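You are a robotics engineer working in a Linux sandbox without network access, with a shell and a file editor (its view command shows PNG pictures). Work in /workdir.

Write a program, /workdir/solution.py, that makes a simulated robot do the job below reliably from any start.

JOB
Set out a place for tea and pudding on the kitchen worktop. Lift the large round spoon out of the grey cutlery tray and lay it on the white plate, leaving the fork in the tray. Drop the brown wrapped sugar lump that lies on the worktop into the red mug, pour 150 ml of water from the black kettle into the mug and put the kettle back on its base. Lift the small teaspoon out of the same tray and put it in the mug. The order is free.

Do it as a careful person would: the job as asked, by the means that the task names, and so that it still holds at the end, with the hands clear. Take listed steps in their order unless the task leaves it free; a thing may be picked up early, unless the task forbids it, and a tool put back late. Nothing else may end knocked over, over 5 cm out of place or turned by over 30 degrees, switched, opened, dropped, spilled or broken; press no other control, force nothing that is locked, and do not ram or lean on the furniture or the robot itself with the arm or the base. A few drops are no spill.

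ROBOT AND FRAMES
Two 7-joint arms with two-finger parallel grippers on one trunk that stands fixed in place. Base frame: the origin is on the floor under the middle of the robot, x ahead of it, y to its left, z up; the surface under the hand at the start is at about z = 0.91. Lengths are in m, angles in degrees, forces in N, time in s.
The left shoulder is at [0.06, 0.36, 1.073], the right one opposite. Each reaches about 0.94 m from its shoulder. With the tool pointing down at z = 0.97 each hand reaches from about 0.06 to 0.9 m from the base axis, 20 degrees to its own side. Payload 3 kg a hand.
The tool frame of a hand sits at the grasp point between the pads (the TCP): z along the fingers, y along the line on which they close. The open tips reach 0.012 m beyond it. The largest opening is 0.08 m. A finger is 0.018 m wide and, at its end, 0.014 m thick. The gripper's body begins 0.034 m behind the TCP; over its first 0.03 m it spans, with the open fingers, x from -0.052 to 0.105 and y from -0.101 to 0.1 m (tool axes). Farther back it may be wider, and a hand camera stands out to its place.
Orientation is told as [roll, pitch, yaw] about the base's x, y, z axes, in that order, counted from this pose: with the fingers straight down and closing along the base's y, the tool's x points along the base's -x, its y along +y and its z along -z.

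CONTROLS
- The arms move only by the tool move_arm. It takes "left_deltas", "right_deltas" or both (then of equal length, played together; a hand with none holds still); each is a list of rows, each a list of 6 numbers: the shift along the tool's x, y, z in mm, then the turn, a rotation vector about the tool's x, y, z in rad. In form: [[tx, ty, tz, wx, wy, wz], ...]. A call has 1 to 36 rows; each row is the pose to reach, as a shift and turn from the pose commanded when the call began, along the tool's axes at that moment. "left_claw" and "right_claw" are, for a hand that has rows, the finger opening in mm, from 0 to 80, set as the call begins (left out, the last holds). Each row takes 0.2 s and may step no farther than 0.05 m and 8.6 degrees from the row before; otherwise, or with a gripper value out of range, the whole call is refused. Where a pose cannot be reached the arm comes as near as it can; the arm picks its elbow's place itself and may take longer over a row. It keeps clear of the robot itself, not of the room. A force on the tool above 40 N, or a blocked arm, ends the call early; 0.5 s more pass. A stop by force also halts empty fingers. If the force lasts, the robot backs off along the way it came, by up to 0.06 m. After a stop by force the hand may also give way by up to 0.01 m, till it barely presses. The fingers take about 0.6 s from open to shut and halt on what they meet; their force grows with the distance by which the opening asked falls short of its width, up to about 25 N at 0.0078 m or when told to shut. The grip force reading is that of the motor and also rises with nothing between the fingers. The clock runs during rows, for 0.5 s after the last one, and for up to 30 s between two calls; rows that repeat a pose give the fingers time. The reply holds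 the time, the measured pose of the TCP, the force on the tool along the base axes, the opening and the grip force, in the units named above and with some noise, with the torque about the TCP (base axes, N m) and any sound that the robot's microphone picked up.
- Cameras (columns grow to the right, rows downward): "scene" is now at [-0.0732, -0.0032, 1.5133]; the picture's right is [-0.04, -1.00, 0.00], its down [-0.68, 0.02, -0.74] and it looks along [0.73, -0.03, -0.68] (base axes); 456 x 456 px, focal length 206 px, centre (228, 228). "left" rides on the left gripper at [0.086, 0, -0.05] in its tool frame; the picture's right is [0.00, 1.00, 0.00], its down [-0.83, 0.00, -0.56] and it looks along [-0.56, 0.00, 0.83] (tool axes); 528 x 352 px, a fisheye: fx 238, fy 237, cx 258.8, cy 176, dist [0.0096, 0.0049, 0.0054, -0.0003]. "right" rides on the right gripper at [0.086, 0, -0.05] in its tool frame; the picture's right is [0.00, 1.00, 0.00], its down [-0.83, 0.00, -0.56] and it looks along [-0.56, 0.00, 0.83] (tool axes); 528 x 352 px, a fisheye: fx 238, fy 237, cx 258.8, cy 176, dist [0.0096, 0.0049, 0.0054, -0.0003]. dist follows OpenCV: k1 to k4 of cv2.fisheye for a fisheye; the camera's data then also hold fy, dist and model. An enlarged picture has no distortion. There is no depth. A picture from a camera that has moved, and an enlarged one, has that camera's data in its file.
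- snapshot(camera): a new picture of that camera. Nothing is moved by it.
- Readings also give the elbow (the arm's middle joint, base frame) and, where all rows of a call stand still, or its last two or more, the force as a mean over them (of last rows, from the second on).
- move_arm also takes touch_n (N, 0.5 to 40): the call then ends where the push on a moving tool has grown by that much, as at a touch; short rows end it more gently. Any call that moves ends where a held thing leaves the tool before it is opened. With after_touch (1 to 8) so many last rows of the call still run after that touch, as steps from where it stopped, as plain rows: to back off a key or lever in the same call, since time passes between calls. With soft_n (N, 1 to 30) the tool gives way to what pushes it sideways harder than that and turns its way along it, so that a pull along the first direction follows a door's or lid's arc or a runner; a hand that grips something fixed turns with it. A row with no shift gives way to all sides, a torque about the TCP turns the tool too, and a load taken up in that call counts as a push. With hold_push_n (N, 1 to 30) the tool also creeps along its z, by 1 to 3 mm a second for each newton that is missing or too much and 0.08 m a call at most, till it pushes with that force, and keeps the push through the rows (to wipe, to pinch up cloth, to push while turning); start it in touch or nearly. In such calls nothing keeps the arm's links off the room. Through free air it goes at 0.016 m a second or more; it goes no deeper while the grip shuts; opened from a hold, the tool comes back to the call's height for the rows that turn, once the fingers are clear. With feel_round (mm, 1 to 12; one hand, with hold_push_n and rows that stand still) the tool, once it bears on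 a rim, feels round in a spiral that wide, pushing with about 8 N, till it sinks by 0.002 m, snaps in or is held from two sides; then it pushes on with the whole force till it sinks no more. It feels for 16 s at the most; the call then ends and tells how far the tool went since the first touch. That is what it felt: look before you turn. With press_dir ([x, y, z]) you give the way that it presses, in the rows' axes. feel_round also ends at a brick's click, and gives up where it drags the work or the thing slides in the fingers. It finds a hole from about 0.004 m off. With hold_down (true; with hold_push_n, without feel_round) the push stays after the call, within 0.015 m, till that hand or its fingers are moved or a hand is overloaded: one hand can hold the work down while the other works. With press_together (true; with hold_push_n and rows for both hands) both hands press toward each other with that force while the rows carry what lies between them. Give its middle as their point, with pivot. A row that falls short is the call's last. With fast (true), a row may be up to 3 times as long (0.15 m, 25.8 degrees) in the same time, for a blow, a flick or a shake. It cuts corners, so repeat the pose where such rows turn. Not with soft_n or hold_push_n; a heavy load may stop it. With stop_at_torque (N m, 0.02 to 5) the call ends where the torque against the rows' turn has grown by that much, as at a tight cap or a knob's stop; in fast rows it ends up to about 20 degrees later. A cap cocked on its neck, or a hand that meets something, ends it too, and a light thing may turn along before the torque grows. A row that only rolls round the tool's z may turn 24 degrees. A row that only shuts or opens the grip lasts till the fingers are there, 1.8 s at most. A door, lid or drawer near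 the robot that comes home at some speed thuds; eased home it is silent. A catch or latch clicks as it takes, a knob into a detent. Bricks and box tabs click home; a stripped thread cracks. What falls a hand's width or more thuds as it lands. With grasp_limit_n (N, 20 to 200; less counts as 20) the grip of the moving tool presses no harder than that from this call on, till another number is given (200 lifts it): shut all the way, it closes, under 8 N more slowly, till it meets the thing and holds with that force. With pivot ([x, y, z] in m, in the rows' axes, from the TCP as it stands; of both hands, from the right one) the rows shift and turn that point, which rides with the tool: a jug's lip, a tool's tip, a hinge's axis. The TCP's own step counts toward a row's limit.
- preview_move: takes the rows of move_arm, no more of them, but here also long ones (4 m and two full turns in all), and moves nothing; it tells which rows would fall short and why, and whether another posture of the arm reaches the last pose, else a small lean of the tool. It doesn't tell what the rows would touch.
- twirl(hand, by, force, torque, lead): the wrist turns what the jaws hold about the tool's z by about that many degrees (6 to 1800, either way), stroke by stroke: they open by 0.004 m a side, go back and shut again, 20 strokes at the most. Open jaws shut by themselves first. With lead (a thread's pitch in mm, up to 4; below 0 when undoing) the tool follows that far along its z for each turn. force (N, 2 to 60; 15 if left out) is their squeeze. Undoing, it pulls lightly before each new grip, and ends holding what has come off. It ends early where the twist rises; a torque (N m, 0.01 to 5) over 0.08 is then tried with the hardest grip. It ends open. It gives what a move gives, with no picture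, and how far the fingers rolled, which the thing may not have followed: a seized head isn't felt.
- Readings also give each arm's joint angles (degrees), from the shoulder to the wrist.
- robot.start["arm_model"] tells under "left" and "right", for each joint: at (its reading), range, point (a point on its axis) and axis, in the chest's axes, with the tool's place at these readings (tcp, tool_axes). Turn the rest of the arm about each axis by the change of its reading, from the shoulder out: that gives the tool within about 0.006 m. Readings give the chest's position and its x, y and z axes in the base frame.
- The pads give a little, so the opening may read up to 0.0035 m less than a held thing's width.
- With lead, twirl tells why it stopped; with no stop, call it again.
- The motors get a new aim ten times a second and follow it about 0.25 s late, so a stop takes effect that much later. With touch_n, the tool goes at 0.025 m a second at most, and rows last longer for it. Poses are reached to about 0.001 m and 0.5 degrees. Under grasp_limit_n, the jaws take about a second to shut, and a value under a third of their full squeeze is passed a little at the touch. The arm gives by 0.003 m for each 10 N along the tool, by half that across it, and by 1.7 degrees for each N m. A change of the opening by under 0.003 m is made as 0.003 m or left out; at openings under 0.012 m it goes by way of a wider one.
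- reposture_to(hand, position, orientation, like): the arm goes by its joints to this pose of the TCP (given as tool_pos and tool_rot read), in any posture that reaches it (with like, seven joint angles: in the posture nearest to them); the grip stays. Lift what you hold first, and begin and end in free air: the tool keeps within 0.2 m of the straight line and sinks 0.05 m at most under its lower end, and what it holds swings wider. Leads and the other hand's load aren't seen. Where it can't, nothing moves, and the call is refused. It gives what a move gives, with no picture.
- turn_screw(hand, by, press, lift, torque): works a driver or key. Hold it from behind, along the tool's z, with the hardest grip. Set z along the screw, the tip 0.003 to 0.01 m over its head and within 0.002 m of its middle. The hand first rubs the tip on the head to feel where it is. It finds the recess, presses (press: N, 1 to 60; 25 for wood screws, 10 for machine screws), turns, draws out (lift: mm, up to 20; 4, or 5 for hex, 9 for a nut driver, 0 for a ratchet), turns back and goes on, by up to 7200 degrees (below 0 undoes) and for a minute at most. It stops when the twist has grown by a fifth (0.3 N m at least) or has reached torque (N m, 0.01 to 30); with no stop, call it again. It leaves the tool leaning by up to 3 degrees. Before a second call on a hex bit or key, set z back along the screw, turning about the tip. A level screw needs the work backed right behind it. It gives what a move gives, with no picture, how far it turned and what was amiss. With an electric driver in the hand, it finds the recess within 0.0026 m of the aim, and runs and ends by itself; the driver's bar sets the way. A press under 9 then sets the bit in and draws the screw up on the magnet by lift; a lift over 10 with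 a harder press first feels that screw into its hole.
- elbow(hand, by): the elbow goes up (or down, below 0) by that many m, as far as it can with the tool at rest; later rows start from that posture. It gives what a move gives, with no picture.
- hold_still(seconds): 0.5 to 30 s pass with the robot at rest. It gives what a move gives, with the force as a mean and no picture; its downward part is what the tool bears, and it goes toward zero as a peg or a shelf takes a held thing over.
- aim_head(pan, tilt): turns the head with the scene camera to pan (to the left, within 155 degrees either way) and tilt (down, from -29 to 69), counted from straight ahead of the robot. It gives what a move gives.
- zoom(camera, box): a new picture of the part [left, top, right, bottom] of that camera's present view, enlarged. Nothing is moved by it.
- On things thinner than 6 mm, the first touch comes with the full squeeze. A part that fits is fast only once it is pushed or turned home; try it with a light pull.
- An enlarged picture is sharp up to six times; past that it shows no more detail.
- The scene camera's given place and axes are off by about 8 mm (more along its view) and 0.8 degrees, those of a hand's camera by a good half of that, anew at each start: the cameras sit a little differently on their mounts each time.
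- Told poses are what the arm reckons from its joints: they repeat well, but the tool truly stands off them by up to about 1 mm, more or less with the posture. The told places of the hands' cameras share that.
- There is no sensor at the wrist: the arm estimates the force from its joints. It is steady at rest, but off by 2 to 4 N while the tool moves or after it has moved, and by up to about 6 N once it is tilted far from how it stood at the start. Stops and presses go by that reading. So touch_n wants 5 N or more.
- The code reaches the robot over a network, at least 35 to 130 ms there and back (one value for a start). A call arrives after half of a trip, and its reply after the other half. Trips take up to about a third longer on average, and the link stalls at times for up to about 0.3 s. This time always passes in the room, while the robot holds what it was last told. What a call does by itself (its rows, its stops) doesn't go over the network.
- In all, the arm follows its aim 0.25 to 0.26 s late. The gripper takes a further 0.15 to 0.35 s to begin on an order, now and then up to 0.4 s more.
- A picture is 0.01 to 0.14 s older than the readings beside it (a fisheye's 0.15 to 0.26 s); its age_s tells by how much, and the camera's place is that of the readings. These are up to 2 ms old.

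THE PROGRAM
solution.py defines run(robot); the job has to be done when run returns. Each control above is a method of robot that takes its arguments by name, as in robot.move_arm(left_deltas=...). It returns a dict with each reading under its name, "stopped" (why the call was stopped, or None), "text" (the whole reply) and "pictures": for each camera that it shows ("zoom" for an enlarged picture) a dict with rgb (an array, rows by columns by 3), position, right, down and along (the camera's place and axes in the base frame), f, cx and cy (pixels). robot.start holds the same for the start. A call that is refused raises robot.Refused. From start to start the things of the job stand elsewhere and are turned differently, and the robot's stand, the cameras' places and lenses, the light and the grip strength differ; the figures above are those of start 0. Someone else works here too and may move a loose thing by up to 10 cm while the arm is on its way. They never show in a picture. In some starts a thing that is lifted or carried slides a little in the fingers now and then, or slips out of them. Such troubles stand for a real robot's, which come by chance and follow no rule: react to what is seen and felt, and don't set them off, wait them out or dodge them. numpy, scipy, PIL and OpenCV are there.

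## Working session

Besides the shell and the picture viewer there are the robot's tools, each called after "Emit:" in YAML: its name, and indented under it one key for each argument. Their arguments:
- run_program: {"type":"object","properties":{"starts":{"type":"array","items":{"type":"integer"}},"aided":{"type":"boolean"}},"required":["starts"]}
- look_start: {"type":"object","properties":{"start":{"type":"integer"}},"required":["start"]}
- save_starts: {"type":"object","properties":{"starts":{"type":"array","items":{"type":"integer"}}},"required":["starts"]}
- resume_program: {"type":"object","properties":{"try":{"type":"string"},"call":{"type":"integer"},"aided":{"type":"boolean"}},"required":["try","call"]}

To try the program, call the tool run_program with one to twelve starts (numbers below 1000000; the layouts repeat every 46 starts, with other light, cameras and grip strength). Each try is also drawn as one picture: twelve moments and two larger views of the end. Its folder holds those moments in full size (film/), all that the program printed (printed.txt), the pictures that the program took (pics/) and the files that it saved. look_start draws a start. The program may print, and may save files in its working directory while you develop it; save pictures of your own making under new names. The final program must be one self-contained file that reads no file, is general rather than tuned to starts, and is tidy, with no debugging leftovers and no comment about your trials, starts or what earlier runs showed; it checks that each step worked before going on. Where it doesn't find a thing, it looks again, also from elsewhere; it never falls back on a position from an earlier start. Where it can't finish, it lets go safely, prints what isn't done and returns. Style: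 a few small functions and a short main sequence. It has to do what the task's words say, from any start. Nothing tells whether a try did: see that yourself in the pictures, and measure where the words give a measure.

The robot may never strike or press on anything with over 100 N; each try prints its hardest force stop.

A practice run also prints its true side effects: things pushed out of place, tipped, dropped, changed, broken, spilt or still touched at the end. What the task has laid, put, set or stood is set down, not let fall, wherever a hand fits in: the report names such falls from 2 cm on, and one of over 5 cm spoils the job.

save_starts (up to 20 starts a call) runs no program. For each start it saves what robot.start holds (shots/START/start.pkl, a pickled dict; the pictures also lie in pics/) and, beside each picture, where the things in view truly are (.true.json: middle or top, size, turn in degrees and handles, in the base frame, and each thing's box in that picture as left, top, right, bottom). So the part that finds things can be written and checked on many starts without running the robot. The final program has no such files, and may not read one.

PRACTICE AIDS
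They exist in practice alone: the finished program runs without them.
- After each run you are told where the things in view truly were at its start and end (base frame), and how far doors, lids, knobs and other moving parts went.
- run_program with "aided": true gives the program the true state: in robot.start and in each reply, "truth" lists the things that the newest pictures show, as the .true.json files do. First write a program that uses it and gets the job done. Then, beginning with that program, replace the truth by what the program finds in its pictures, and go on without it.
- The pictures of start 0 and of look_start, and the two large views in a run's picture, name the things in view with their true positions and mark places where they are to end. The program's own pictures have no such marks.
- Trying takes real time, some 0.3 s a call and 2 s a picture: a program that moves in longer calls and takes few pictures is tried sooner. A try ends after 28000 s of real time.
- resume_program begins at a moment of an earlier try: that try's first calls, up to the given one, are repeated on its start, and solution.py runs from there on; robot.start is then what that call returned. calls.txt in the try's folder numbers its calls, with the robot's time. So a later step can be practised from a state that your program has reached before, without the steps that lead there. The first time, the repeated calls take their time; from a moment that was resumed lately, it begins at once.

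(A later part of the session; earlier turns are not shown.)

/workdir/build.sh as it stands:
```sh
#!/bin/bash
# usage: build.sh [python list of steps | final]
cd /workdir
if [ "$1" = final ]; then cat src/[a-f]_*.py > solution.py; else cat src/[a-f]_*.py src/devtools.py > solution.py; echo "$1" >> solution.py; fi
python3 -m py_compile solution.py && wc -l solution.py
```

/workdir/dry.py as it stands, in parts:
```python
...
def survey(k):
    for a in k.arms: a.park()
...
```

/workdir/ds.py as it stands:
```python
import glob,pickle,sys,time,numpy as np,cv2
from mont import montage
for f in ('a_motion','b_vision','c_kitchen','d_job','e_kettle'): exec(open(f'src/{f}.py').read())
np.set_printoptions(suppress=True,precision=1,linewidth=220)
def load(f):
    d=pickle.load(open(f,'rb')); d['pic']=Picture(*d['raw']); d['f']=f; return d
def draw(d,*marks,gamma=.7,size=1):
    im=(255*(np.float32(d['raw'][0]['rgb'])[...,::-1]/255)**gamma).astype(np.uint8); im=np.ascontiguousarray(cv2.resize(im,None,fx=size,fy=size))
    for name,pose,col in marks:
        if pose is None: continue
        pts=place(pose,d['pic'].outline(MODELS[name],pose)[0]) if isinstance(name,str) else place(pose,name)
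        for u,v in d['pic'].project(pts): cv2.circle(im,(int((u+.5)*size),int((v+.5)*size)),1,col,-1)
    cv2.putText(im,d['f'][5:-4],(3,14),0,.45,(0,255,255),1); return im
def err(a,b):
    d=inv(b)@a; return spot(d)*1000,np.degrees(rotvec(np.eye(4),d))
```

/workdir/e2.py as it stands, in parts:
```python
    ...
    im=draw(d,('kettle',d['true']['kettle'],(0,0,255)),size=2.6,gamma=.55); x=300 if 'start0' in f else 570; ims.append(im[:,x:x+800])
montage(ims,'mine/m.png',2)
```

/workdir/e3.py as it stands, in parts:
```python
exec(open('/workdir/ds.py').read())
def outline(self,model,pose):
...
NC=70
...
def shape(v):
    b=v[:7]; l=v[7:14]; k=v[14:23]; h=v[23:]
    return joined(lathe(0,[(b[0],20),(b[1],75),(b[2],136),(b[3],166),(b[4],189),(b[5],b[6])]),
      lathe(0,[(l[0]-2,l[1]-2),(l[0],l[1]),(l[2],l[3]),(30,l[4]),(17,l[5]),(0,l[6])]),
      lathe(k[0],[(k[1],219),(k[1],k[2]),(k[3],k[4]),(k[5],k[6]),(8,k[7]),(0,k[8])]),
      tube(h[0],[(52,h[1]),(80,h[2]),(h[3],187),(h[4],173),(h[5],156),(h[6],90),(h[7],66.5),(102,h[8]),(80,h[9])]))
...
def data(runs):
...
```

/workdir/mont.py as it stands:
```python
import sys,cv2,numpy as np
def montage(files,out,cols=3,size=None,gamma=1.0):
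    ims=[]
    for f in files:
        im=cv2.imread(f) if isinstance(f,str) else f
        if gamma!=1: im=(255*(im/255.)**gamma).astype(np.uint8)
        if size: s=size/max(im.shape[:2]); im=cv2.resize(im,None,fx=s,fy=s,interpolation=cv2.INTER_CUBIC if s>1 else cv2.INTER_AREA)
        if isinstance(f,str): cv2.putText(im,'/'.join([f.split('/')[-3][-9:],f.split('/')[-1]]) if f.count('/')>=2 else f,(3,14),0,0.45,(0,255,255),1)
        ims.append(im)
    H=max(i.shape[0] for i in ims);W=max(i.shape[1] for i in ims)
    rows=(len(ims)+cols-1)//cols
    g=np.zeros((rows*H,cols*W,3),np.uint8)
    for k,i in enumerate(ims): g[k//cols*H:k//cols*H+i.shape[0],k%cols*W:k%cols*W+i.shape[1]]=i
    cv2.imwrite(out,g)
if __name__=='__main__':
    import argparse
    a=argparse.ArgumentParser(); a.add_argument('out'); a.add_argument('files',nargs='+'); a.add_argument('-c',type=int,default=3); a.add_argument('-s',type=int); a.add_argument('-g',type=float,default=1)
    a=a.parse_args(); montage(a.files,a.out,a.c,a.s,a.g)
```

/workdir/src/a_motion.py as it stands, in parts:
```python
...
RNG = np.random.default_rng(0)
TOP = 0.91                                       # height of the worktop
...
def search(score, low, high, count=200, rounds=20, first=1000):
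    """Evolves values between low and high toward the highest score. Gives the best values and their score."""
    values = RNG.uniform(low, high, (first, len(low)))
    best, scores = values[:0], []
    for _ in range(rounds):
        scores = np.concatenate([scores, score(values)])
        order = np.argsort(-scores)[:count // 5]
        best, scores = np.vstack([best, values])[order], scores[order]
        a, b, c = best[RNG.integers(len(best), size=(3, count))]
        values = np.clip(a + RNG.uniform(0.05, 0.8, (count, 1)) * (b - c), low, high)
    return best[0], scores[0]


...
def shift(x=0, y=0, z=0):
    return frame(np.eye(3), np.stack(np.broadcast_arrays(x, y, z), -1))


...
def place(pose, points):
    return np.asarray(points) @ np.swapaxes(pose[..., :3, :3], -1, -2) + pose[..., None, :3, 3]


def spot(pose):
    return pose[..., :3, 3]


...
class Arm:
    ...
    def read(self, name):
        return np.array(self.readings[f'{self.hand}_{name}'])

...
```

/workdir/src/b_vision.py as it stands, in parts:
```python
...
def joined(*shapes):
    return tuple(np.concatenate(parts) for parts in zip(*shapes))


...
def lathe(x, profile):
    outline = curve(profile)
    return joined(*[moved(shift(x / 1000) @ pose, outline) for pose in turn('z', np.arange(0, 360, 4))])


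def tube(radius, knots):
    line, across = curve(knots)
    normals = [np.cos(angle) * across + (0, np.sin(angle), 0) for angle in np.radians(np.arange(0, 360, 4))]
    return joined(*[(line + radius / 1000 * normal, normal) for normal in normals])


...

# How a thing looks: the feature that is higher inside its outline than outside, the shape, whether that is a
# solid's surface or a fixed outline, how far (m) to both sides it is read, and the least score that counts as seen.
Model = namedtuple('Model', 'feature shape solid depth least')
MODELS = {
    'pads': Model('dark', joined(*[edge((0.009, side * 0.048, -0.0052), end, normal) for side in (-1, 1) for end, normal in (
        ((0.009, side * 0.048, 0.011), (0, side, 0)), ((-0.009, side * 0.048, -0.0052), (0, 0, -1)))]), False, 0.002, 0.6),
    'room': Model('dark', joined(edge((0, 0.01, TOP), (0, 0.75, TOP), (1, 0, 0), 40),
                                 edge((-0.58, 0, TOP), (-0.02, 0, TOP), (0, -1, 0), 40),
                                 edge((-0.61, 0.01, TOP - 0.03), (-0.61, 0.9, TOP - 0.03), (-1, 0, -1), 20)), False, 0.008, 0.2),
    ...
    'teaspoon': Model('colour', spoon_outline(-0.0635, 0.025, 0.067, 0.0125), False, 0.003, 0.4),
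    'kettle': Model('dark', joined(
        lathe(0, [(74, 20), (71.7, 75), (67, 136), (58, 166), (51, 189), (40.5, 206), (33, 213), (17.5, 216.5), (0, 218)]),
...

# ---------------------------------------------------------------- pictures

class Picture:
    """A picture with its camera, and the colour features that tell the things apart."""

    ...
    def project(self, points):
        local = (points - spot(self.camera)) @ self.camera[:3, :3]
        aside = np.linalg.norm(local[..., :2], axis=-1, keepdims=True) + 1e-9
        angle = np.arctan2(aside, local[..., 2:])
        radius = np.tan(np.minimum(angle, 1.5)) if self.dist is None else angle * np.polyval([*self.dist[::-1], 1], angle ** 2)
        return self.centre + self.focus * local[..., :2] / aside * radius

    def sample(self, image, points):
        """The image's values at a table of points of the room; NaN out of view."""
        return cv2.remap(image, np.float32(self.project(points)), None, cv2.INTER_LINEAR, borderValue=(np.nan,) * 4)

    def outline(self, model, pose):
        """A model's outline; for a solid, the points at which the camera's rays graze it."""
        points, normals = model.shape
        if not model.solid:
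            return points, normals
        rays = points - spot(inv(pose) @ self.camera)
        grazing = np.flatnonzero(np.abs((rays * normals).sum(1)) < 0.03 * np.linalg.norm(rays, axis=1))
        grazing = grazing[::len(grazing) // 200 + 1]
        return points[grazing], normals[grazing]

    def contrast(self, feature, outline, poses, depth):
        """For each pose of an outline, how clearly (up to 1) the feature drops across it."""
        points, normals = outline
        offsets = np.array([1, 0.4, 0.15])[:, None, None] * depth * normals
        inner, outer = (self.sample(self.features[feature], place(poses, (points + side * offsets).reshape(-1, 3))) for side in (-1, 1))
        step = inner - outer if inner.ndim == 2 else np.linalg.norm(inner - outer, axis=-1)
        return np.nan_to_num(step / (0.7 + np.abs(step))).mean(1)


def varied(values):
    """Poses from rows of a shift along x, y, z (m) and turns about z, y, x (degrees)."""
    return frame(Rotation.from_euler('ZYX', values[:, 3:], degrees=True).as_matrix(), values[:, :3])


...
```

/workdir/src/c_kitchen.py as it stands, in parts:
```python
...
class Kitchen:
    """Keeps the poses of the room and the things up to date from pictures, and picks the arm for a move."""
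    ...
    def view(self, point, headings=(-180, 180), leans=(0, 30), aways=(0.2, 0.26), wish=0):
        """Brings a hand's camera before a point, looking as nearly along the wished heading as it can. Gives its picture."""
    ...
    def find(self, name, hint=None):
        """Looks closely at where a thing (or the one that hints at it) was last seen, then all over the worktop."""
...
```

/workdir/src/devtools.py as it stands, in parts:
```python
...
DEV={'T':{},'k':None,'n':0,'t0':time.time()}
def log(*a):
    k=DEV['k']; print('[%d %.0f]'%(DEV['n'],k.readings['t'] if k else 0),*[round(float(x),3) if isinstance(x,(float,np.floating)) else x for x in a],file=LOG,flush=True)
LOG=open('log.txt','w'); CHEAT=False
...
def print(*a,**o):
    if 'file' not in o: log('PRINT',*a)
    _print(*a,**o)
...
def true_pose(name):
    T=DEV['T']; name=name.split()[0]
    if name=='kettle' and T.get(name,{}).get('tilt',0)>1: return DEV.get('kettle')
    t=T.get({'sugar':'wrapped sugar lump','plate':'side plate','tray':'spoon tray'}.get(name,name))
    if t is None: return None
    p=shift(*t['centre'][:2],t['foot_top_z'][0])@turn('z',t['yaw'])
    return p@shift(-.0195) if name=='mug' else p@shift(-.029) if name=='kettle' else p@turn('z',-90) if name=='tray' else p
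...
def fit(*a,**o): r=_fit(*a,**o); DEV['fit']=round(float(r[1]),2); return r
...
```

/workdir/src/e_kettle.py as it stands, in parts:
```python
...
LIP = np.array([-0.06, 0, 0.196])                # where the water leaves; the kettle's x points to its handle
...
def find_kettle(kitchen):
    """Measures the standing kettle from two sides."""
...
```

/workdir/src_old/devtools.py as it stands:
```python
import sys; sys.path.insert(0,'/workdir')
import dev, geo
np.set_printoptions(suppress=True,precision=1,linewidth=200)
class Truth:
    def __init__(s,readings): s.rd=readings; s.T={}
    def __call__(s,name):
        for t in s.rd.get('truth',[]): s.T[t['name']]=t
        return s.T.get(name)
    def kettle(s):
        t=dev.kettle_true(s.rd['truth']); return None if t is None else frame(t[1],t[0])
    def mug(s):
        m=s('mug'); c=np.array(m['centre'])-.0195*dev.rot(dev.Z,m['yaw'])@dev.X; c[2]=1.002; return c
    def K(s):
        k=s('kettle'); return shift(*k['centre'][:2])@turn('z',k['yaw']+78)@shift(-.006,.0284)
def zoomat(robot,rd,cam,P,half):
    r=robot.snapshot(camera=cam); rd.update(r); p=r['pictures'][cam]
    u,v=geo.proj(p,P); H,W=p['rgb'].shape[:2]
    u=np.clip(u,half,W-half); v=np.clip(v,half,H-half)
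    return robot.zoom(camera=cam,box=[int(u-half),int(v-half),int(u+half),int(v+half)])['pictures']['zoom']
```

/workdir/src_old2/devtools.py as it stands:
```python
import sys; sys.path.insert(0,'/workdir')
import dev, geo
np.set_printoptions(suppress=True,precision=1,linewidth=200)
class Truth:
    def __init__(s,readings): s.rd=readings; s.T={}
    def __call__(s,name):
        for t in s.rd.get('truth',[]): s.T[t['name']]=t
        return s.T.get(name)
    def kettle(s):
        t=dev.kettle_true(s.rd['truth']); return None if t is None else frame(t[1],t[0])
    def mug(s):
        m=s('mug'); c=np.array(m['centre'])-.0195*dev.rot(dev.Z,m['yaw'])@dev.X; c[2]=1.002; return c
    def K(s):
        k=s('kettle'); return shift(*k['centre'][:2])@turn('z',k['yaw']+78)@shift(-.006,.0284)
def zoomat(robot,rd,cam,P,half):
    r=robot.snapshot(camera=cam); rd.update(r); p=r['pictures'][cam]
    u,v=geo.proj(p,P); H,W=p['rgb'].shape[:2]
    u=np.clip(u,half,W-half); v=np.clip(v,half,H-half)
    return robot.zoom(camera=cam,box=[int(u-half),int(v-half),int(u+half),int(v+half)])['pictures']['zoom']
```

```bash
cd /workdir; cat > e4.py <<'E'
exec(open('e3.py').read().split("if __name__")[0])
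V=np.load('mine/V.npy'); MODELS['kettle']=Model('colour',shape(V),True,.002,.3); NC=90
D=data(['025_start0','025_start3']); H=[d for d in D if d['held']]; H=[d for d in H if 'pour' not in d['f'] and 'gauge' not in d['f']]+[d for d in H if 'pour' in d['f']][::4]
def field(p,sig,eps):
    key=(sig,eps); c=p.__dict__.setdefault('c',{})
    if key not in c:
        g=sum(u*ndimage.gaussian_filter(p.features['colour']*np.float32([1,CW,CW]),(sig,sig,0),o) for u,o in ((1,(0,1,0)),(1j,(1,0,0))))
        f=(g**2).sum(-1); f=f/(np.abs(f)+eps**2); c[key]=np.float32(np.stack([f.real,f.imag],-1))
    return c[key]
def fit2(p,pose,reach,about,sig,eps,first=1500,blur=0):
    pts,nr=p.outline(MODELS['kettle'],pose); d=p.project(place(pose,pts+nr*1e-4))-p.project(place(pose,pts)); w=(d@(1,1j)); w=(w/abs(w))**2; w=np.float32(np.stack([w.real,w.imag],-1))
    F=field(p,sig,eps)
    if blur: F=cv2.GaussianBlur(F,(0,0),blur)
    def score(v): return np.nan_to_num(p.sample(F,place(pose@about@varied(v)@inv(about),pts))*w).sum(-1).mean(1)
    reach=np.array(reach); v,m=search(score,-reach,reach,150,22,first); return pose@about@varied(v[None])[0]@inv(about),m
CW=float(sys.argv[1])
A,B=(.002,.002,.004,10,10,8),(.002,.002,.002,2,2,2)
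for name,stages in dict(c=[(A,.005),(B,.002)],o1=[(A,2,.03),(B,1,.05)],o2=[(A,1,.05,1500,2),(B,1,.05)],o3=[(A,1.5,.08),(B,1,.15)],o4=[(A,1,.1,1500,3),(B,.7,.1)]).items():
    E=[]; t=time.time()
    for d in H:
        k=d['true']['kettle']; P=shift(*spot(inv(k)@d['tools'][d['h']]))
        pose=k@P@varied(RNG.uniform(-1,1,(1,6))*[.0015,.0015,.002,6,6,4])[0]@inv(P)
        for reach,*o in stages: pose,sc=fit([d['pic']],'kettle',pose,reach,P,*o,first=1500) if name=='c' else fit2(d['pic'],pose,reach,P,*o)
        e=err(pose,k); E.append([*e[0],*e[1],*(place(inv(k)@pose,[LIP])[0]-LIP)*1000,sc*100])
    E=np.array(E); print(CW,name,len(E),'%.1fs'%((time.time()-t)/len(E))); print(' med',np.median(E,0),'\n max',np.abs(E-np.median(E,0)).max(0),'\n mad',np.median(np.abs(E-np.median(E,0)),0))
E
export OMP_NUM_THREADS=1 OPENBLAS_NUM_THREADS=1; python3 e4.py 0.3 > mine/a.txt & python3 e4.py 1 > mine/b.txt; wait; cat mine/a.txt mine/b.txt
```

```text
0.3 c 18 2.5s
 med [ 1.2  0.3  0.6 -0.2 -0.5  0.2 -0.6  1.   0.2 51.7] 
 max [5.6 3.5 2.3 0.8 1.7 0.8 3.8 1.7 3.  9.8] 
 mad [1.9 0.7 0.9 0.3 0.6 0.3 1.5 0.6 1.2 3.9]
0.3 o1 18 0.5s
 med [-0.6  0.7  0.   0.2  0.2  0.1 -1.3  0.3 -0.4 70. ] 
 max [10.5  5.3  1.7  1.6  3.7  1.2  3.9  2.4  5.2 11.4] 
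 mad [2.4 1.8 0.7 0.5 1.  0.2 1.3 0.6 0.9 4.3]
0.3 o2 18 0.4s
 med [-1.8  1.9 -0.2  0.5  0.2  0.1 -1.2  0.5  0.  70.3] 
 max [11.5  5.8  1.9  1.7  4.   1.   3.9  2.7  5.2 10.4] 
 mad [2.3 1.5 0.6 0.3 0.7 0.5 1.5 0.7 1.  3.2]
0.3 o3 18 0.5s
 med [-0.1  2.   0.4  0.3 -0.2  0.1 -1.   0.6  0.5 57.4] 
 max [ 8.7  3.4  1.7  0.9  2.8  0.6  3.3  1.1  2.8 12.8] 
 mad [1.4 1.2 0.6 0.4 0.6 0.2 1.  0.4 1.1 3.6]
0.3 o4 18 0.5s
 med [-1.8  1.9  0.   0.3  0.2  0.  -1.6  0.7  0.3 64.4] 
 max [ 8.2  2.8  1.7  0.9  3.3  0.6  3.3  1.6  3.2 11. ] 
 mad [1.5 1.2 0.6 0.2 0.7 0.3 1.6 0.5 0.9 4. ]
1.0 c 18 2.4s
 med [ 1.2  0.3  0.6 -0.2 -0.5  0.2 -0.6  1.   0.2 51.7] 
 max [5.6 3.5 2.3 0.8 1.7 0.8 3.8 1.7 3.  9.8] 
 mad [1.9 0.7 0.9 0.3 0.6 0.3 1.5 0.6 1.2 3.9]
1.0 o1 18 0.5s
 med [-1.2  1.7 -0.   0.4  0.4 -0.  -1.2  0.8 -0.1 71.2] 
 max [11.6  2.2  2.8  0.9  3.3  1.   4.3  2.2  6.3  8.7] 
 mad [3.  1.  0.7 0.3 1.1 0.2 1.7 0.4 2.  2.7]
1.0 o2 18 0.4s
 med [-0.1  1.2  0.1  0.3 -0.   0.  -1.1  0.6 -0.3 70.5] 
 max [12.6  5.6  1.7  1.7  3.9  0.7  4.   2.2  5.   8.6] 
 mad [3.2 1.1 0.6 0.4 1.1 0.3 1.1 0.5 1.9 2.5]
1.0 o3 18 0.5s
 med [ 0.4  1.3  0.2  0.1 -0.5  0.1 -0.8  0.8 -0.  63.4] 
 max [4.6 3.2 2.2 1.1 2.4 0.8 4.3 2.2 3.4 8.6] 
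 mad [2.2 1.3 0.7 0.4 0.7 0.1 0.8 0.6 1.5 3.5]
1.0 o4 18 0.5s
 med [-1.3  2.   0.1  0.3  0.4  0.  -0.6  0.7  0.6 65.8] 
 max [5.2 3.8 1.4 1.5 2.7 0.6 4.3 2.1 3.8 9.3] 
 mad [1.5 0.9 0.7 0.2 0.7 0.3 1.4 0.3 1.  2.5]
```

```bash
cd /workdir; python3 - <<'E'
p='src/b_vision.py'; s=open(p).read()
a=s.index("    'kettle': Model('dark', joined("); b=s.index("}\n\n\n# ---------------------------------------------------------------- pictures")
s=s[:a]+"""    'kettle': Model('colour', KETTLE, True, 0.002, 0.3),
    'kettle body': Model('dark', KETTLE, True, 0.006, 0.3),
"""+s[b:]
s=s.replace("# How a thing looks:","""KETTLE = joined(
    lathe(0, [(74.3, 20), (71.9, 75), (68.5, 136), (61, 166), (52.3, 189), (41.4, 203.4)]),
    lathe(0, [(40.7, 205.8), (42.7, 207.8), (40, 210.3), (30, 212.9), (17, 215.2), (0, 217.9)]),
    lathe(-10, [(4.9, 219), (4.9, 223.9), (10.2, 227.7), (11.9, 231.2), (8, 235.4), (0, 236.2)]),
    tube(10.8, [(52, 193.7), (80, 193), (98.3, 187), (109.8, 173), (112, 156), (117.7, 90), (114.7, 66.5), (102, 52), (80, 40)]))

# How a thing looks:""")
a=s.index("        rays = points - spot(inv(pose)"); b=s.index("    def contrast(")
s=s[:a]+'''        rays = points - spot(inv(pose) @ self.camera)
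        away = np.linalg.norm(rays, axis=1)
        grazing = np.flatnonzero(np.abs((rays * normals).sum(1)) < 0.035 * away)
        pixels = self.project(place(pose, points[grazing]))
        kept = grazing[np.unique(pixels // (np.ptp(pixels, axis=0).max() / 90), axis=0, return_index=True)[1]]
        return points[kept], normals[kept] * away[kept, None] * 1000 / self.focus[0]

'''+s[b:]
open(p,'w').write(s)
p='src/devtools.py'; s=open(p).read()
s=s.replace("print('[%d %.0f]'%(DEV['n'],k.readings['t'] if k else 0)","print('[%d %.0f %.0f]'%(DEV['n'],k.readings['t'] if k else 0,time.time()-DEV['t0'])")
open(p,'w').write(s)
E
cat > src/x2.py <<'E'
CHEAT=True
def run(robot):
    k=Kitchen(robot)
    k.survey()
    for n in ('plate','tray','sugar','mug','kettle'):
        if true_pose(n) is not None: k.poses[n]=true_pose(n)
    for f in (lambda:k.find('mug'),lambda:k.find('sugar'),lambda:k.view(spot(k.poses['mug'])+(0,0,.07),leans=(35,50),aways=(.14,.2)),lambda:k.view(spot(k.poses['sugar']),leans=(30,45),aways=(.14,.2)),lambda:find_kettle(k),lambda:k.find('spoon','tray')):
        try: f()
        except Failed as e: log(e)
E
./build.sh "$(cat src/x2.py)"
```

```text
1190 solution.py
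```

Emit:
run_program:
  starts: [6,12,16,17,29,36,64,156]
  aided: true

```text
start 6: the program did not end by itself; ended at 13 s after 9 calls; force stops 0; side effects: none; picture: runs/026_start6/film.png
truly, at the start (base frame, m): spoon middle [0.407, 0.583, 0.917], turned 45.0 degrees; side plate middle [0.506, 0.411, 0.921], turned 54.0 degrees; wrapped sugar lump middle [0.861, 0.208, 0.916], turned 156.0 degrees; mug middle [0.705, 0.114, 0.956], turned 129.0 degrees; kettle middle [0.799, 0.567, 1.03], turned -33.0 degrees; teaspoon middle [0.343, 0.647, 0.917], turned 45.0 degrees; spoon tray middle [0.368, 0.622, 0.925], turned 135.0 degrees; fork middle [0.308, 0.682, 0.917], turned 45.0 degrees; kettle lid middle [0.777, 0.581, 1.136], turned to -0.0 degrees (shut 0.0, open 82.0)
truly, at the end (base frame, m): spoon middle [0.407, 0.583, 0.917], turned 45.0 degrees; side plate middle [0.506, 0.411, 0.921], turned 54.0 degrees; wrapped sugar lump middle [0.861, 0.208, 0.916], turned 156.0 degrees; mug middle [0.705, 0.114, 0.956], turned 129.0 degrees; kettle middle [0.799, 0.567, 1.03], turned -33.0 degrees; teaspoon middle [0.343, 0.647, 0.917], turned 45.0 degrees; spoon tray middle [0.368, 0.622, 0.925], turned 135.0 degrees; fork middle [0.308, 0.682, 0.917], turned 45.0 degrees
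truly, parts that move: kettle lid turns from 0 (shut) to 82 (open) degrees: -0 at the start, -0 to -0 on the way, -0 at the end; dishwasher start key slides from 0 (shut) to 3 (open) mm: -0 at the start, -0 to -0 on the way, -0 at the end

start 12: the program ran to its end; ended at 143 s after 63 calls; force stops 0; side effects: none; picture: runs/026_start12/film.png
truly, at the start (base frame, m): spoon middle [0.4, 0.125, 0.917], turned 0.0 degrees; side plate middle [0.311, -0.089, 0.921], turned -8.0 degrees; wrapped sugar lump middle [0.371, -0.448, 0.916], turned 84.0 degrees; mug middle [0.418, -0.273, 0.956], turned 32.0 degrees; kettle middle [0.666, -0.164, 1.03], turned -78.0 degrees; teaspoon middle [0.4, 0.215, 0.917], turned 0.0 degrees; kettle lid middle [0.661, -0.139, 1.136], turned to -0.0 degrees (shut 0.0, open 82.0); spoon tray middle [0.4, 0.18, 0.925], turned 90.0 degrees
truly, at the end (base frame, m): spoon middle [0.4, 0.125, 0.917], turned 0.0 degrees; side plate middle [0.311, -0.089, 0.921], turned -8.0 degrees; wrapped sugar lump middle [0.371, -0.448, 0.916], turned 84.0 degrees; mug middle [0.418, -0.273, 0.956], turned 32.0 degrees; kettle middle [0.666, -0.164, 1.03], turned -78.0 degrees; teaspoon middle [0.4, 0.215, 0.917], turned 0.0 degrees; spoon tray middle [0.4, 0.18, 0.925], turned 90.0 degrees; fork middle [0.4, 0.265, 0.917], turned 0.0 degrees; kettle cord middle [0.747, 0.234, 0.945]; sink plug middle [0.72, 0.41, 0.925], turned 0.0 degrees; kettle lid middle [0.661, -0.139, 1.136], turned to -0.0 degrees (shut 0.0, open 82.0); kettle base middle [0.66, -0.135, 0.921], turned -78.0 degrees; tap lever middle [0.623, 0.526, 1.064], turned to -0.0 degrees (shut 0.0, open 28.0); kettle switch middle [0.58, -0.207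, 0.948], turned to 0.0 degrees (shut 0.0, open 14.0)
truly, parts that move: kettle lid turns from 0 (shut) to 82 (open) degrees: -0 at the start, -0 to -0 on the way, -0 at the end; glass cupboard door turns from 0 (shut) to 95 (open) degrees: 0 at the start, 0 to 0 on the way, 0 at the end; tap lever turns from 0 (shut) to 28 (open) degrees: -0 at the start, -0 to -0 on the way, -0 at the end; kettle switch turns from 0 (shut) to 14 (open) degrees: 0 at the start, 0 to 0 on the way, 0 at the end; cutlery drawer slides from 0 (shut) to 420 (open) mm: 0 at the start, 0 to 0 on the way, 0 at the end; portion drawer slides from 0 (shut) to 420 (open) mm: 0 at the start, 0 to 0 on the way, 0 at the end

start 16: the program ran to its end; ended at 124 s after 49 calls; force stops 0; side effects: none; picture: runs/026_start16/film.png
truly, at the start (base frame, m): spoon middle [0.6, 0.325, 0.917], turned 0.0 degrees; side plate middle [0.602, 0.149, 0.921], turned 89.0 degrees; wrapped sugar lump middle [0.599, -0.289, 0.916], turned 167.0 degrees; mug middle [0.674, -0.116, 0.956], turned 70.0 degrees; kettle middle [0.866, 0.036, 1.03], turned -78.0 degrees; teaspoon middle [0.6, 0.415, 0.917], turned 0.0 degrees
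truly, at the end (base frame, m): spoon middle [0.6, 0.325, 0.917], turned 0.0 degrees; side plate middle [0.602, 0.149, 0.921], turned 89.0 degrees; wrapped sugar lump middle [0.599, -0.289, 0.916], turned 167.0 degrees; mug middle [0.674, -0.116, 0.956], turned 70.0 degrees; kettle middle [0.866, 0.036, 1.03], turned -78.0 degrees; kettle base top [0.86, 0.065, 0.927], turned 0.0 degrees; teaspoon middle [0.6, 0.415, 0.917], turned 0.0 degrees; spoon tray middle [0.6, 0.38, 0.925], turned 90.0 degrees; fork middle [0.6, 0.465, 0.917], turned 0.0 degrees; dishwasher start key middle [0.448, 0.385, 0.815], slid to -0.0 (shut 0.0, open 0.003); dishwasher rinse key middle [0.448, 0.474, 0.835], slid to -0.0 (shut 0.0, open 0.003); dishwasher quick key middle [0.448, 0.512, 0.835], slid to -0.0 (shut 0.0, open 0.003); dishwasher eco key middle [0.448, 0.55, 0.835], slid to -0.0 (shut 0.0, open 0.003); dishwasher power key middle [0.448, 0.593, 0.835], slid to -0.0 (shut 0.0, open 0.003); kettle cord middle [0.947, 0.434, 0.945]; kettle base middle [0.86, 0.065, 0.921], turned -78.0 degrees
truly, parts that move: fridge door turns from 0 (shut) to 105 (open) degrees: 0 at the start, 0 to 0 on the way, 0 at the end; dishwasher rinse key slides from 0 (shut) to 3 (open) mm: -0 at the start, -0 to -0 on the way, -0 at the end; dishwasher quick key slides from 0 (shut) to 3 (open) mm: -0 at the start, -0 to -0 on the way, -0 at the end; dishwasher start key slides from 0 (shut) to 3 (open) mm: -0 at the start, -0 to -0 on the way, -0 at the end; dishwasher eco key slides from 0 (shut) to 3 (open) mm: -0 at the start, -0 to -0 on the way, -0 at the end; dishwasher power key slides from 0 (shut) to 3 (open) mm: -0 at the start, -0 to -0 on the way, -0 at the end; tap lever turns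 from 0 (shut) to 28 (open) degrees: -0 at the start, -0 to -0 on the way, -0 at the end; kettle switch turns from 0 (shut) to 14 (open) degrees: 0 at the start, 0 to 0 on the way, 0 at the end

start 17: the program ran to its end; ended at 101 s after 38 calls; force stops 0; side effects: none; picture: runs/026_start17/film.png
truly, at the start (base frame, m): spoon middle [0.5, 0.025, 0.917], turned 0.0 degrees; side plate middle [0.5, -0.188, 0.921], turned -7.0 degrees; wrapped sugar lump middle [0.629, -0.492, 0.916], turned -127.0 degrees; mug middle [0.456, -0.57, 0.956], turned 179.0 degrees; kettle middle [0.766, -0.264, 1.03], turned -78.0 degrees; teaspoon middle [0.5, 0.115, 0.917], turned 0.0 degrees; spoon tray middle [0.5, 0.08, 0.925], turned 90.0 degrees
truly, at the end (base frame, m): spoon middle [0.5, 0.025, 0.917], turned 0.0 degrees; side plate middle [0.5, -0.188, 0.921], turned -7.0 degrees; wrapped sugar lump middle [0.629, -0.492, 0.916], turned -127.0 degrees; mug middle [0.456, -0.57, 0.956], turned 179.0 degrees; kettle middle [0.766, -0.264, 1.03], turned -78.0 degrees; kettle base top [0.76, -0.235, 0.927], turned 0.0 degrees; teaspoon middle [0.5, 0.115, 0.917], turned 0.0 degrees; spoon tray middle [0.5, 0.08, 0.925], turned 90.0 degrees; fork middle [0.5, 0.165, 0.917], turned 0.0 degrees; dishwasher rinse key middle [0.348, 0.174, 0.835], slid to -0.0 (shut 0.0, open 0.003); dishwasher start key middle [0.348, 0.085, 0.815], slid to -0.0 (shut 0.0, open 0.003); dishwasher quick key middle [0.348, 0.212, 0.835], slid to -0.0 (shut 0.0, open 0.003); dishwasher eco key middle [0.348, 0.25, 0.835], slid to -0.0 (shut 0.0, open 0.003); dishwasher power key middle [0.348, 0.293, 0.835], slid to -0.0 (shut 0.0, open 0.003); kettle cord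 middle [0.847, 0.134, 0.945]; sink plug middle [0.82, 0.31, 0.925], turned 0.0 degrees
truly, parts that move: kettle switch turns from 0 (shut) to 14 (open) degrees: 0 at the start, 0 to 0 on the way, 0 at the end; cutlery drawer slides from 0 (shut) to 420 (open) mm: 0 at the start, 0 to 0 on the way, 0 at the end; kettle lid turns from 0 (shut) to 82 (open) degrees: -0 at the start, -0 to -0 on the way, -0 at the end; portion drawer slides from 0 (shut) to 420 (open) mm: 0 at the start, 0 to 0 on the way, 0 at the end; dishwasher start key slides from 0 (shut) to 3 (open) mm: -0 at the start, -0 to -0 on the way, -0 at the end; dishwasher rinse key slides from 0 (shut) to 3 (open) mm: -0 at the start, -0 to -0 on the way, -0 at the end; dishwasher quick key slides from 0 (shut) to 3 (open) mm: -0 at the start, -0 to -0 on the way, -0 at the end; dishwasher eco key slides from 0 (shut) to 3 (open) mm: -0 at the start, -0 to -0 on the way, -0 at the end

start 29: the program ran to its end; ended at 102 s after 38 calls; force stops 0; side effects: none; picture: runs/026_start29/film.png
truly, at the start (base frame, m): spoon middle [0.55, 0.175, 0.917], turned 0.0 degrees; side plate middle [0.481, -0.023, 0.921], turned -14.0 degrees; wrapped sugar lump middle [0.525, -0.4, 0.916], turned 63.0 degrees; mug middle [0.478, -0.234, 0.956], turned -27.0 degrees; kettle middle [0.816, -0.114, 1.03], turned -78.0 degrees; teaspoon middle [0.55, 0.265, 0.917], turned 0.0 degrees; spoon tray middle [0.55, 0.23, 0.925], turned 90.0 degrees; fork middle [0.55, 0.315, 0.917], turned 0.0 degrees; kettle lid middle [0.811, -0.089, 1.136], turned to -0.0 degrees (shut 0.0, open 82.0); kettle switch middle [0.73, -0.157, 0.948], turned to 0.0 degrees (shut 0.0, open 14.0)
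truly, at the end (base frame, m): spoon middle [0.55, 0.175, 0.917], turned 0.0 degrees; side plate middle [0.481, -0.023, 0.921], turned -14.0 degrees; wrapped sugar lump middle [0.525, -0.4, 0.916], turned 63.0 degrees; mug middle [0.478, -0.234, 0.956], turned -27.0 degrees; kettle middle [0.816, -0.114, 1.03], turned -78.0 degrees; kettle base top [0.81, -0.085, 0.927], turned 0.0 degrees; teaspoon middle [0.55, 0.265, 0.917], turned 0.0 degrees; spoon tray middle [0.55, 0.23, 0.925], turned 90.0 degrees; fork middle [0.55, 0.315, 0.917], turned 0.0 degrees; dishwasher rinse key middle [0.398, 0.324, 0.835], slid to -0.0 (shut 0.0, open 0.003); dishwasher quick key middle [0.398, 0.362, 0.835], slid to -0.0 (shut 0.0, open 0.003); dishwasher eco key middle [0.398, 0.4, 0.835], slid to -0.0 (shut 0.0, open 0.003); kettle cord middle [0.897, 0.284, 0.945]; dishwasher power key middle [0.398, 0.443, 0.835], slid to -0.0 (shut 0.0, open 0.003); sink plug middle [0.87, 0.46, 0.925], turned 0.0 degrees; tap lever middle [0.773, 0.576, 1.064], turned to -0.0 degrees (shut 0.0, open 28.0)
truly, parts that move: kettle lid turns from 0 (shut) to 82 (open) degrees: -0 at the start, -0 to -0 on the way, -0 at the end; kettle switch turns from 0 (shut) to 14 (open) degrees: 0 at the start, 0 to 0 on the way, 0 at the end; cutlery drawer slides from 0 (shut) to 420 (open) mm: 0 at the start, 0 to 0 on the way, 0 at the end; portion drawer slides from 0 (shut) to 420 (open) mm: 0 at the start, 0 to 0 on the way, 0 at the end; dishwasher rinse key slides from 0 (shut) to 3 (open) mm: -0 at the start, -0 to -0 on the way, -0 at the end; dishwasher quick key slides from 0 (shut) to 3 (open) mm: -0 at the start, -0 to -0 on the way, -0 at the end; dishwasher eco key slides from 0 (shut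) to 3 (open) mm: -0 at the start, -0 to -0 on the way, -0 at the end; dishwasher power key slides from 0 (shut) to 3 (open) mm: -0 at the start, -0 to -0 on the way, -0 at the end

start 36: the program ran to its end; ended at 95 s after 34 calls; force stops 0; side effects: none; picture: runs/026_start36/film.png
truly, at the start (base frame, m): spoon middle [0.55, -0.025, 0.917], turned 0.0 degrees; side plate middle [0.528, -0.247, 0.921], turned -3.0 degrees; wrapped sugar lump middle [0.507, -0.482, 0.916], turned 42.0 degrees; mug middle [0.565, -0.622, 0.956], turned -172.0 degrees; kettle middle [0.816, -0.314, 1.03], turned -78.0 degrees; teaspoon middle [0.55, 0.065, 0.917], turned 0.0 degrees; kettle lid middle [0.811, -0.289, 1.136], turned to -0.0 degrees (shut 0.0, open 82.0); kettle switch middle [0.73, -0.357, 0.948], turned to 0.0 degrees (shut 0.0, open 14.0); spoon tray middle [0.55, 0.03, 0.925], turned 90.0 degrees
truly, at the end (base frame, m): spoon middle [0.55, -0.025, 0.917], turned 0.0 degrees; side plate middle [0.528, -0.247, 0.921], turned -3.0 degrees; wrapped sugar lump middle [0.507, -0.482, 0.916], turned 42.0 degrees; mug middle [0.565, -0.622, 0.956], turned -172.0 degrees; kettle middle [0.816, -0.314, 1.03], turned -78.0 degrees; kettle base top [0.81, -0.285, 0.927], turned 0.0 degrees; teaspoon middle [0.55, 0.065, 0.917], turned 0.0 degrees; spoon tray middle [0.55, 0.03, 0.925], turned 90.0 degrees; fork middle [0.55, 0.115, 0.917], turned 0.0 degrees; dishwasher rinse key middle [0.398, 0.124, 0.835], slid to -0.0 (shut 0.0, open 0.003); dishwasher start key middle [0.398, 0.035, 0.815], slid to -0.0 (shut 0.0, open 0.003); dishwasher quick key middle [0.398, 0.162, 0.835], slid to -0.0 (shut 0.0, open 0.003); dishwasher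 eco key middle [0.398, 0.2, 0.835], slid to -0.0 (shut 0.0, open 0.003); dishwasher power key middle [0.398, 0.243, 0.835], slid to -0.0 (shut 0.0, open 0.003); kettle cord middle [0.897, 0.084, 0.945]; tap lever middle [0.773, 0.376, 1.064], turned to -0.0 degrees (shut 0.0, open 28.0)
truly, parts that move: kettle lid turns from 0 (shut) to 82 (open) degrees: -0 at the start, -0 to -0 on the way, -0 at the end; kettle switch turns from 0 (shut) to 14 (open) degrees: 0 at the start, 0 to 0 on the way, 0 at the end; cutlery drawer slides from 0 (shut) to 420 (open) mm: 0 at the start, 0 to 0 on the way, 0 at the end; portion drawer slides from 0 (shut) to 420 (open) mm: 0 at the start, 0 to 0 on the way, 0 at the end; dishwasher start key slides from 0 (shut) to 3 (open) mm: -0 at the start, -0 to -0 on the way, -0 at the end; dishwasher rinse key slides from 0 (shut) to 3 (open) mm: -0 at the start, -0 to -0 on the way, -0 at the end; dishwasher quick key slides from 0 (shut) to 3 (open) mm: -0 at the start, -0 to -0 on the way, -0 at the end; dishwasher eco key slides from 0 (shut) to 3 (open) mm: -0 at the start, -0 to -0 on the way, -0 at the end

start 64: the program ran to its end; ended at 111 s after 47 calls; force stops 0; side effects: none; picture: runs/026_start64/film.png
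truly, at the start (base frame, m): spoon middle [0.6, 0.225, 0.917], turned 0.0 degrees; side plate middle [0.632, 0.041, 0.921], turned 77.0 degrees; wrapped sugar lump middle [0.671, -0.308, 0.916], turned -35.0 degrees; mug middle [0.542, -0.175, 0.956], turned -7.0 degrees; kettle middle [0.866, -0.064, 1.03], turned -78.0 degrees; teaspoon middle [0.6, 0.315, 0.917], turned 0.0 degrees; kettle lid middle [0.861, -0.039, 1.136], turned to -0.0 degrees (shut 0.0, open 82.0); spoon tray middle [0.6, 0.28, 0.925], turned 90.0 degrees; kettle switch middle [0.78, -0.107, 0.948], turned to 0.0 degrees (shut 0.0, open 14.0); fork middle [0.6, 0.365, 0.917], turned 0.0 degrees
truly, at the end (base frame, m): spoon middle [0.6, 0.225, 0.917], turned 0.0 degrees; side plate middle [0.632, 0.041, 0.921], turned 77.0 degrees; wrapped sugar lump middle [0.671, -0.308, 0.916], turned -35.0 degrees; mug middle [0.542, -0.175, 0.956], turned -7.0 degrees; kettle middle [0.866, -0.064, 1.03], turned -78.0 degrees; kettle base top [0.86, -0.035, 0.927], turned 0.0 degrees; teaspoon middle [0.6, 0.315, 0.917], turned 0.0 degrees; spoon tray middle [0.6, 0.28, 0.925], turned 90.0 degrees; fork middle [0.6, 0.365, 0.917], turned 0.0 degrees; dishwasher start key middle [0.448, 0.285, 0.815], slid to -0.0 (shut 0.0, open 0.003); kettle cord middle [0.947, 0.334, 0.945]; tap lever middle [0.823, 0.626, 1.064], turned to -0.0 degrees (shut 0.0, open 28.0); sink plug middle [0.92, 0.51, 0.925], turned 0.0 degrees; dish cloth middle [0.808, 0.705, 0.997], its own corners [[0.833, 0.67, 0.944], [0.798, 0.756, 0.957], [0.779, 0.751, 0.958], [0.811, 0.664, 0.945]], 20% lying open; kettle lid middle [0.861, -0.039, 1.136], turned to -0.0 degrees (shut 0.0, open 82.0); kettle base middle [0.86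, -0.035, 0.921], turned -78.0 degrees
truly, parts that move: kettle lid turns from 0 (shut) to 82 (open) degrees: -0 at the start, -0 to -0 on the way, -0 at the end; kettle switch turns from 0 (shut) to 14 (open) degrees: 0 at the start, 0 to 0 on the way, 0 at the end; drinks cupboard door turns from 0 (shut) to 105 (open) degrees: 0 at the start, 0 to 0 on the way, 0 at the end; cutlery drawer slides from 0 (shut) to 420 (open) mm: 0 at the start, 0 to 0 on the way, 0 at the end; portion drawer slides from 0 (shut) to 420 (open) mm: 0 at the start, 0 to 0 on the way, 0 at the end; plate cupboard door turns from 0 (shut) to 95 (open) degrees: 0 at the start, 0 to 0 on the way, 0 at the end; tap lever turns from 0 (shut) to 28 (open) degrees: -0 at the start, -0 to -0 on the way, -0 at the end; dishwasher start key slides from 0 (shut) to 3 (open) mm: -0 at the start, -0 to -0 on the way, -0 at the end

start 156: the program ran to its end; ended at 131 s after 54 calls; force stops 0; side effects: none; picture: runs/026_start156/film.png
truly, at the start (base frame, m): spoon middle [0.6, 0.225, 0.917], turned 0.0 degrees; side plate middle [0.632, 0.041, 0.921], turned 77.0 degrees; wrapped sugar lump middle [0.671, -0.308, 0.916], turned -35.0 degrees; mug middle [0.542, -0.175, 0.956], turned -7.0 degrees; kettle middle [0.866, -0.064, 1.03], turned -78.0 degrees; teaspoon middle [0.6, 0.315, 0.917], turned 0.0 degrees; kettle lid middle [0.861, -0.039, 1.136], turned to -0.0 degrees (shut 0.0, open 82.0); spoon tray middle [0.6, 0.28, 0.925], turned 90.0 degrees; fork middle [0.6, 0.365, 0.917], turned 0.0 degrees; kettle switch middle [0.78, -0.107, 0.948], turned to 0.0 degrees (shut 0.0, open 14.0)
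truly, at the end (base frame, m): spoon middle [0.6, 0.225, 0.917], turned 0.0 degrees; side plate middle [0.632, 0.041, 0.921], turned 77.0 degrees; wrapped sugar lump middle [0.671, -0.308, 0.916], turned -35.0 degrees; mug middle [0.589, -0.093, 0.956], turned -5.0 degrees; kettle middle [0.866, -0.064, 1.03], turned -78.0 degrees; kettle base top [0.86, -0.035, 0.927], turned 0.0 degrees; teaspoon middle [0.6, 0.315, 0.917], turned 0.0 degrees; spoon tray middle [0.6, 0.28, 0.925], turned 90.0 degrees; fork middle [0.6, 0.365, 0.917], turned 0.0 degrees; dishwasher start key middle [0.448, 0.285, 0.815], slid to -0.0 (shut 0.0, open 0.003); kettle cord middle [0.947, 0.334, 0.945]; tap lever middle [0.823, 0.626, 1.064], turned to -0.0 degrees (shut 0.0, open 28.0); sink plug middle [0.92, 0.51, 0.925], turned 0.0 degrees; dish cloth middle [0.808, 0.705, 0.997], its own corners [[0.833, 0.67, 0.944], [0.798, 0.756, 0.957], [0.779, 0.751, 0.958], [0.811, 0.664, 0.945]], 20% lying open; kettle lid middle [0.861, -0.039, 1.136], turned to -0.0 degrees (shut 0.0, open 82.0); kettle base middle [0.86, -0.035, 0.921], turned -78.0 degrees
truly, parts that move: kettle lid turns from 0 (shut) to 82 (open) degrees: -0 at the start, -0 to -0 on the way, -0 at the end; kettle switch turns from 0 (shut) to 14 (open) degrees: 0 at the start, 0 to 0 on the way, 0 at the end; drinks cupboard door turns from 0 (shut) to 105 (open) degrees: 0 at the start, 0 to 0 on the way, 0 at the end; cutlery drawer slides from 0 (shut) to 420 (open) mm: 0 at the start, 0 to 0 on the way, 0 at the end; portion drawer slides from 0 (shut) to 420 (open) mm: 0 at the start, 0 to 0 on the way, 0 at the end; tap lever turns from 0 (shut) to 28 (open) degrees: -0 at the start, -0 to -0 on the way,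 -0 at the end; dishwasher start key slides from 0 (shut) to 3 (open) mm: -0 at the start, -0 to -0 on the way, -0 at the end
```

```bash
cd /workdir; cat runs/026_start6/printed.txt runs/026_start6/log.txt runs/026_start6/calls.txt | tail -20; free -m; for s in 12 156; do cut -c1-200 runs/026_start$s/log.txt; done; grep -h "kettle 0\|STOP\|REFUS\|DEVI" runs/026_start*/log.txt | cut -c1-150
```

```text
1 4.6 s move_arm
2 6.0 s reposture_to
3 7.4 s move_arm
4 10.2 s reposture_to
5 11.3 s hold_still
6 11.4 s snapshot
7 12.9 s hold_still
8 13.0 s snapshot
9 13.1 s zoom
               total        used        free      shared  buff/cache   available
Mem:            3984         345        3589          13         269        3639
Swap:              0           0           0
[11 15 98] survey [0.91, 0.66, 0.65] plate [-7.2 -4.2 -0. ] tray [-11.   -7.7  -0. ] sugar [ 0.5 15.1 -0. ] mug [-15.8  21.5  -0. ] kettle [ 2.7  1.8 -0. ]
[15 40 114] sees mug True [0.53] err [1.5 1.2 0. ] rot [0.  0.  0.6]
[18 44 118] sees sugar True [0.81] err [0.2 0.3 0. ] rot [  0.    0.  178.4]
[52 99 225] kettle 0.67 err [-3.4 -2.8 -0.8] rot [ 0.   0.  -1.2] z 0.925 base [0.66, -0.135, 0.921] true [ 660.2 -135.3  925.9]
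[63 143 251] sees spoon True [0.95, 0.86, 0.84] err [-1.9 -0.1  0.1] rot [0.  0.  0.2]
[10 19 111] survey [0.9, 0.65, 0.58] plate [-3.8  1.8  0. ] tray [-8.  -8.5  0. ] sugar [-260.7   29.6    0. ] mug [-24.    1.7   0. ] kettle [ 1.3 13.8  0. ]
[16 47 126] sees mug True [0.68] err [-1.3  1.   0. ] rot [ 0.   0.  -0.2]
[19 51 130] sees sugar True [0.79] err [-3.8 -0.9  0. ] rot [ 0.   0.  -1.2]
[20 51 132] MOVED mug [0.542, -0.175, 0.956] [0.589, -0.092, 0.956] -7.0 -9.0 tool at 0.293
[46 93 220] kettle 0.68 err [-3.2 -3.6  1.9] rot [ 0.   0.  -0.7] z 0.928 base [0.86, -0.035, 0.921] true [860.2 -35.3 925.9]
[54 131 243] sees spoon True [0.96, 0.91, 0.85] err [-2.6  0.9  0.3] rot [ 0.  0. -0.]
[52 99 225] kettle 0.67 err [-3.4 -2.8 -0.8] rot [ 0.   0.  -1.2] z 0.925 base [0.66, -0.135, 0.921] true [ 660.2 -135.3  925.9]
[46 93 220] kettle 0.68 err [-3.2 -3.6  1.9] rot [ 0.   0.  -0.7] z 0.928 base [0.86, -0.035, 0.921] true [860.2 -35.3 925.9]
[45 94 208] kettle 0.64 err [ 5.2 -2.8  1.1] rot [  0.    0.  -10.4] z 0.927 base [0.86, 0.065, 0.921] true [860.2  64.7 925.9]
[31 62 177] kettle 0.69 err [-2.4 -4.4 -0.7] rot [0.  0.  1.6] z 0.925 base [0.76, -0.235, 0.921] true [ 760.2 -235.3  925.9]
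[33 66 188] kettle 0.65 err [-2.6 -4.1 -1.6] rot [0.  0.  0.9] z 0.924 base [0.81, -0.085, 0.921] true [810.2 -85.3 925.9]
[31 64 218] kettle 0.66 err [-4.5 -0.3  0.3] rot [0.  0.  0.8] z 0.926 base [0.81, -0.285, 0.921] true [ 810.2 -285.3  925.9]
[32 61 141] REFUSED reposture_to it found no way there; nothing moved {'hand': 'right', 'position': [0.6615280640405153, 0.011478683650600452, 1.11395
[38 70 216] kettle 0.65 err [ 2.  -1.   1.2] rot [ 0.   0.  -0.5] z 0.927 base [0.86, -0.035, 0.921] true [860.2 -35.3 925.9]
```

```bash
cd /workdir; python3 - <<'E'
p='src/a_motion.py'; s=open(p).read()
s=s.replace("scores = np.concatenate([scores, score(values)])","scores = np.concatenate([scores, *map(score, np.array_split(values, len(values) // 400 + 1))])")
open(p,'w').write(s)
E
cat > e5.py <<'E'
exec(open('/workdir/ds.py').read())
ims=[]
for f in sorted(glob.glob('runs/026*/*survey.pkl'))[:6]:
    d=load(f); T=d['true']; im=draw(d,*[(n,T[n.split()[0]],(255,255,0)) for n in ('plate','tray','sugar','mug','kettle')],size=2,gamma=.8)
    px=d['pic'].project(place(d['poses']['room'],[(x,y,z) for x in (-.61,0) for y in (0,.85) for z in (TOP,TOP+.2)]))*2
    y0=int(max(0,px[:,1].min()-40)); ims.append(im[y0:y0+540]); cv2.putText(ims[-1],f[5:18],(3,14),0,.5,(0,255,255))
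montage(ims,'mine/m.png',2)
E
python3 e5.py
```

```text
(no output)
```

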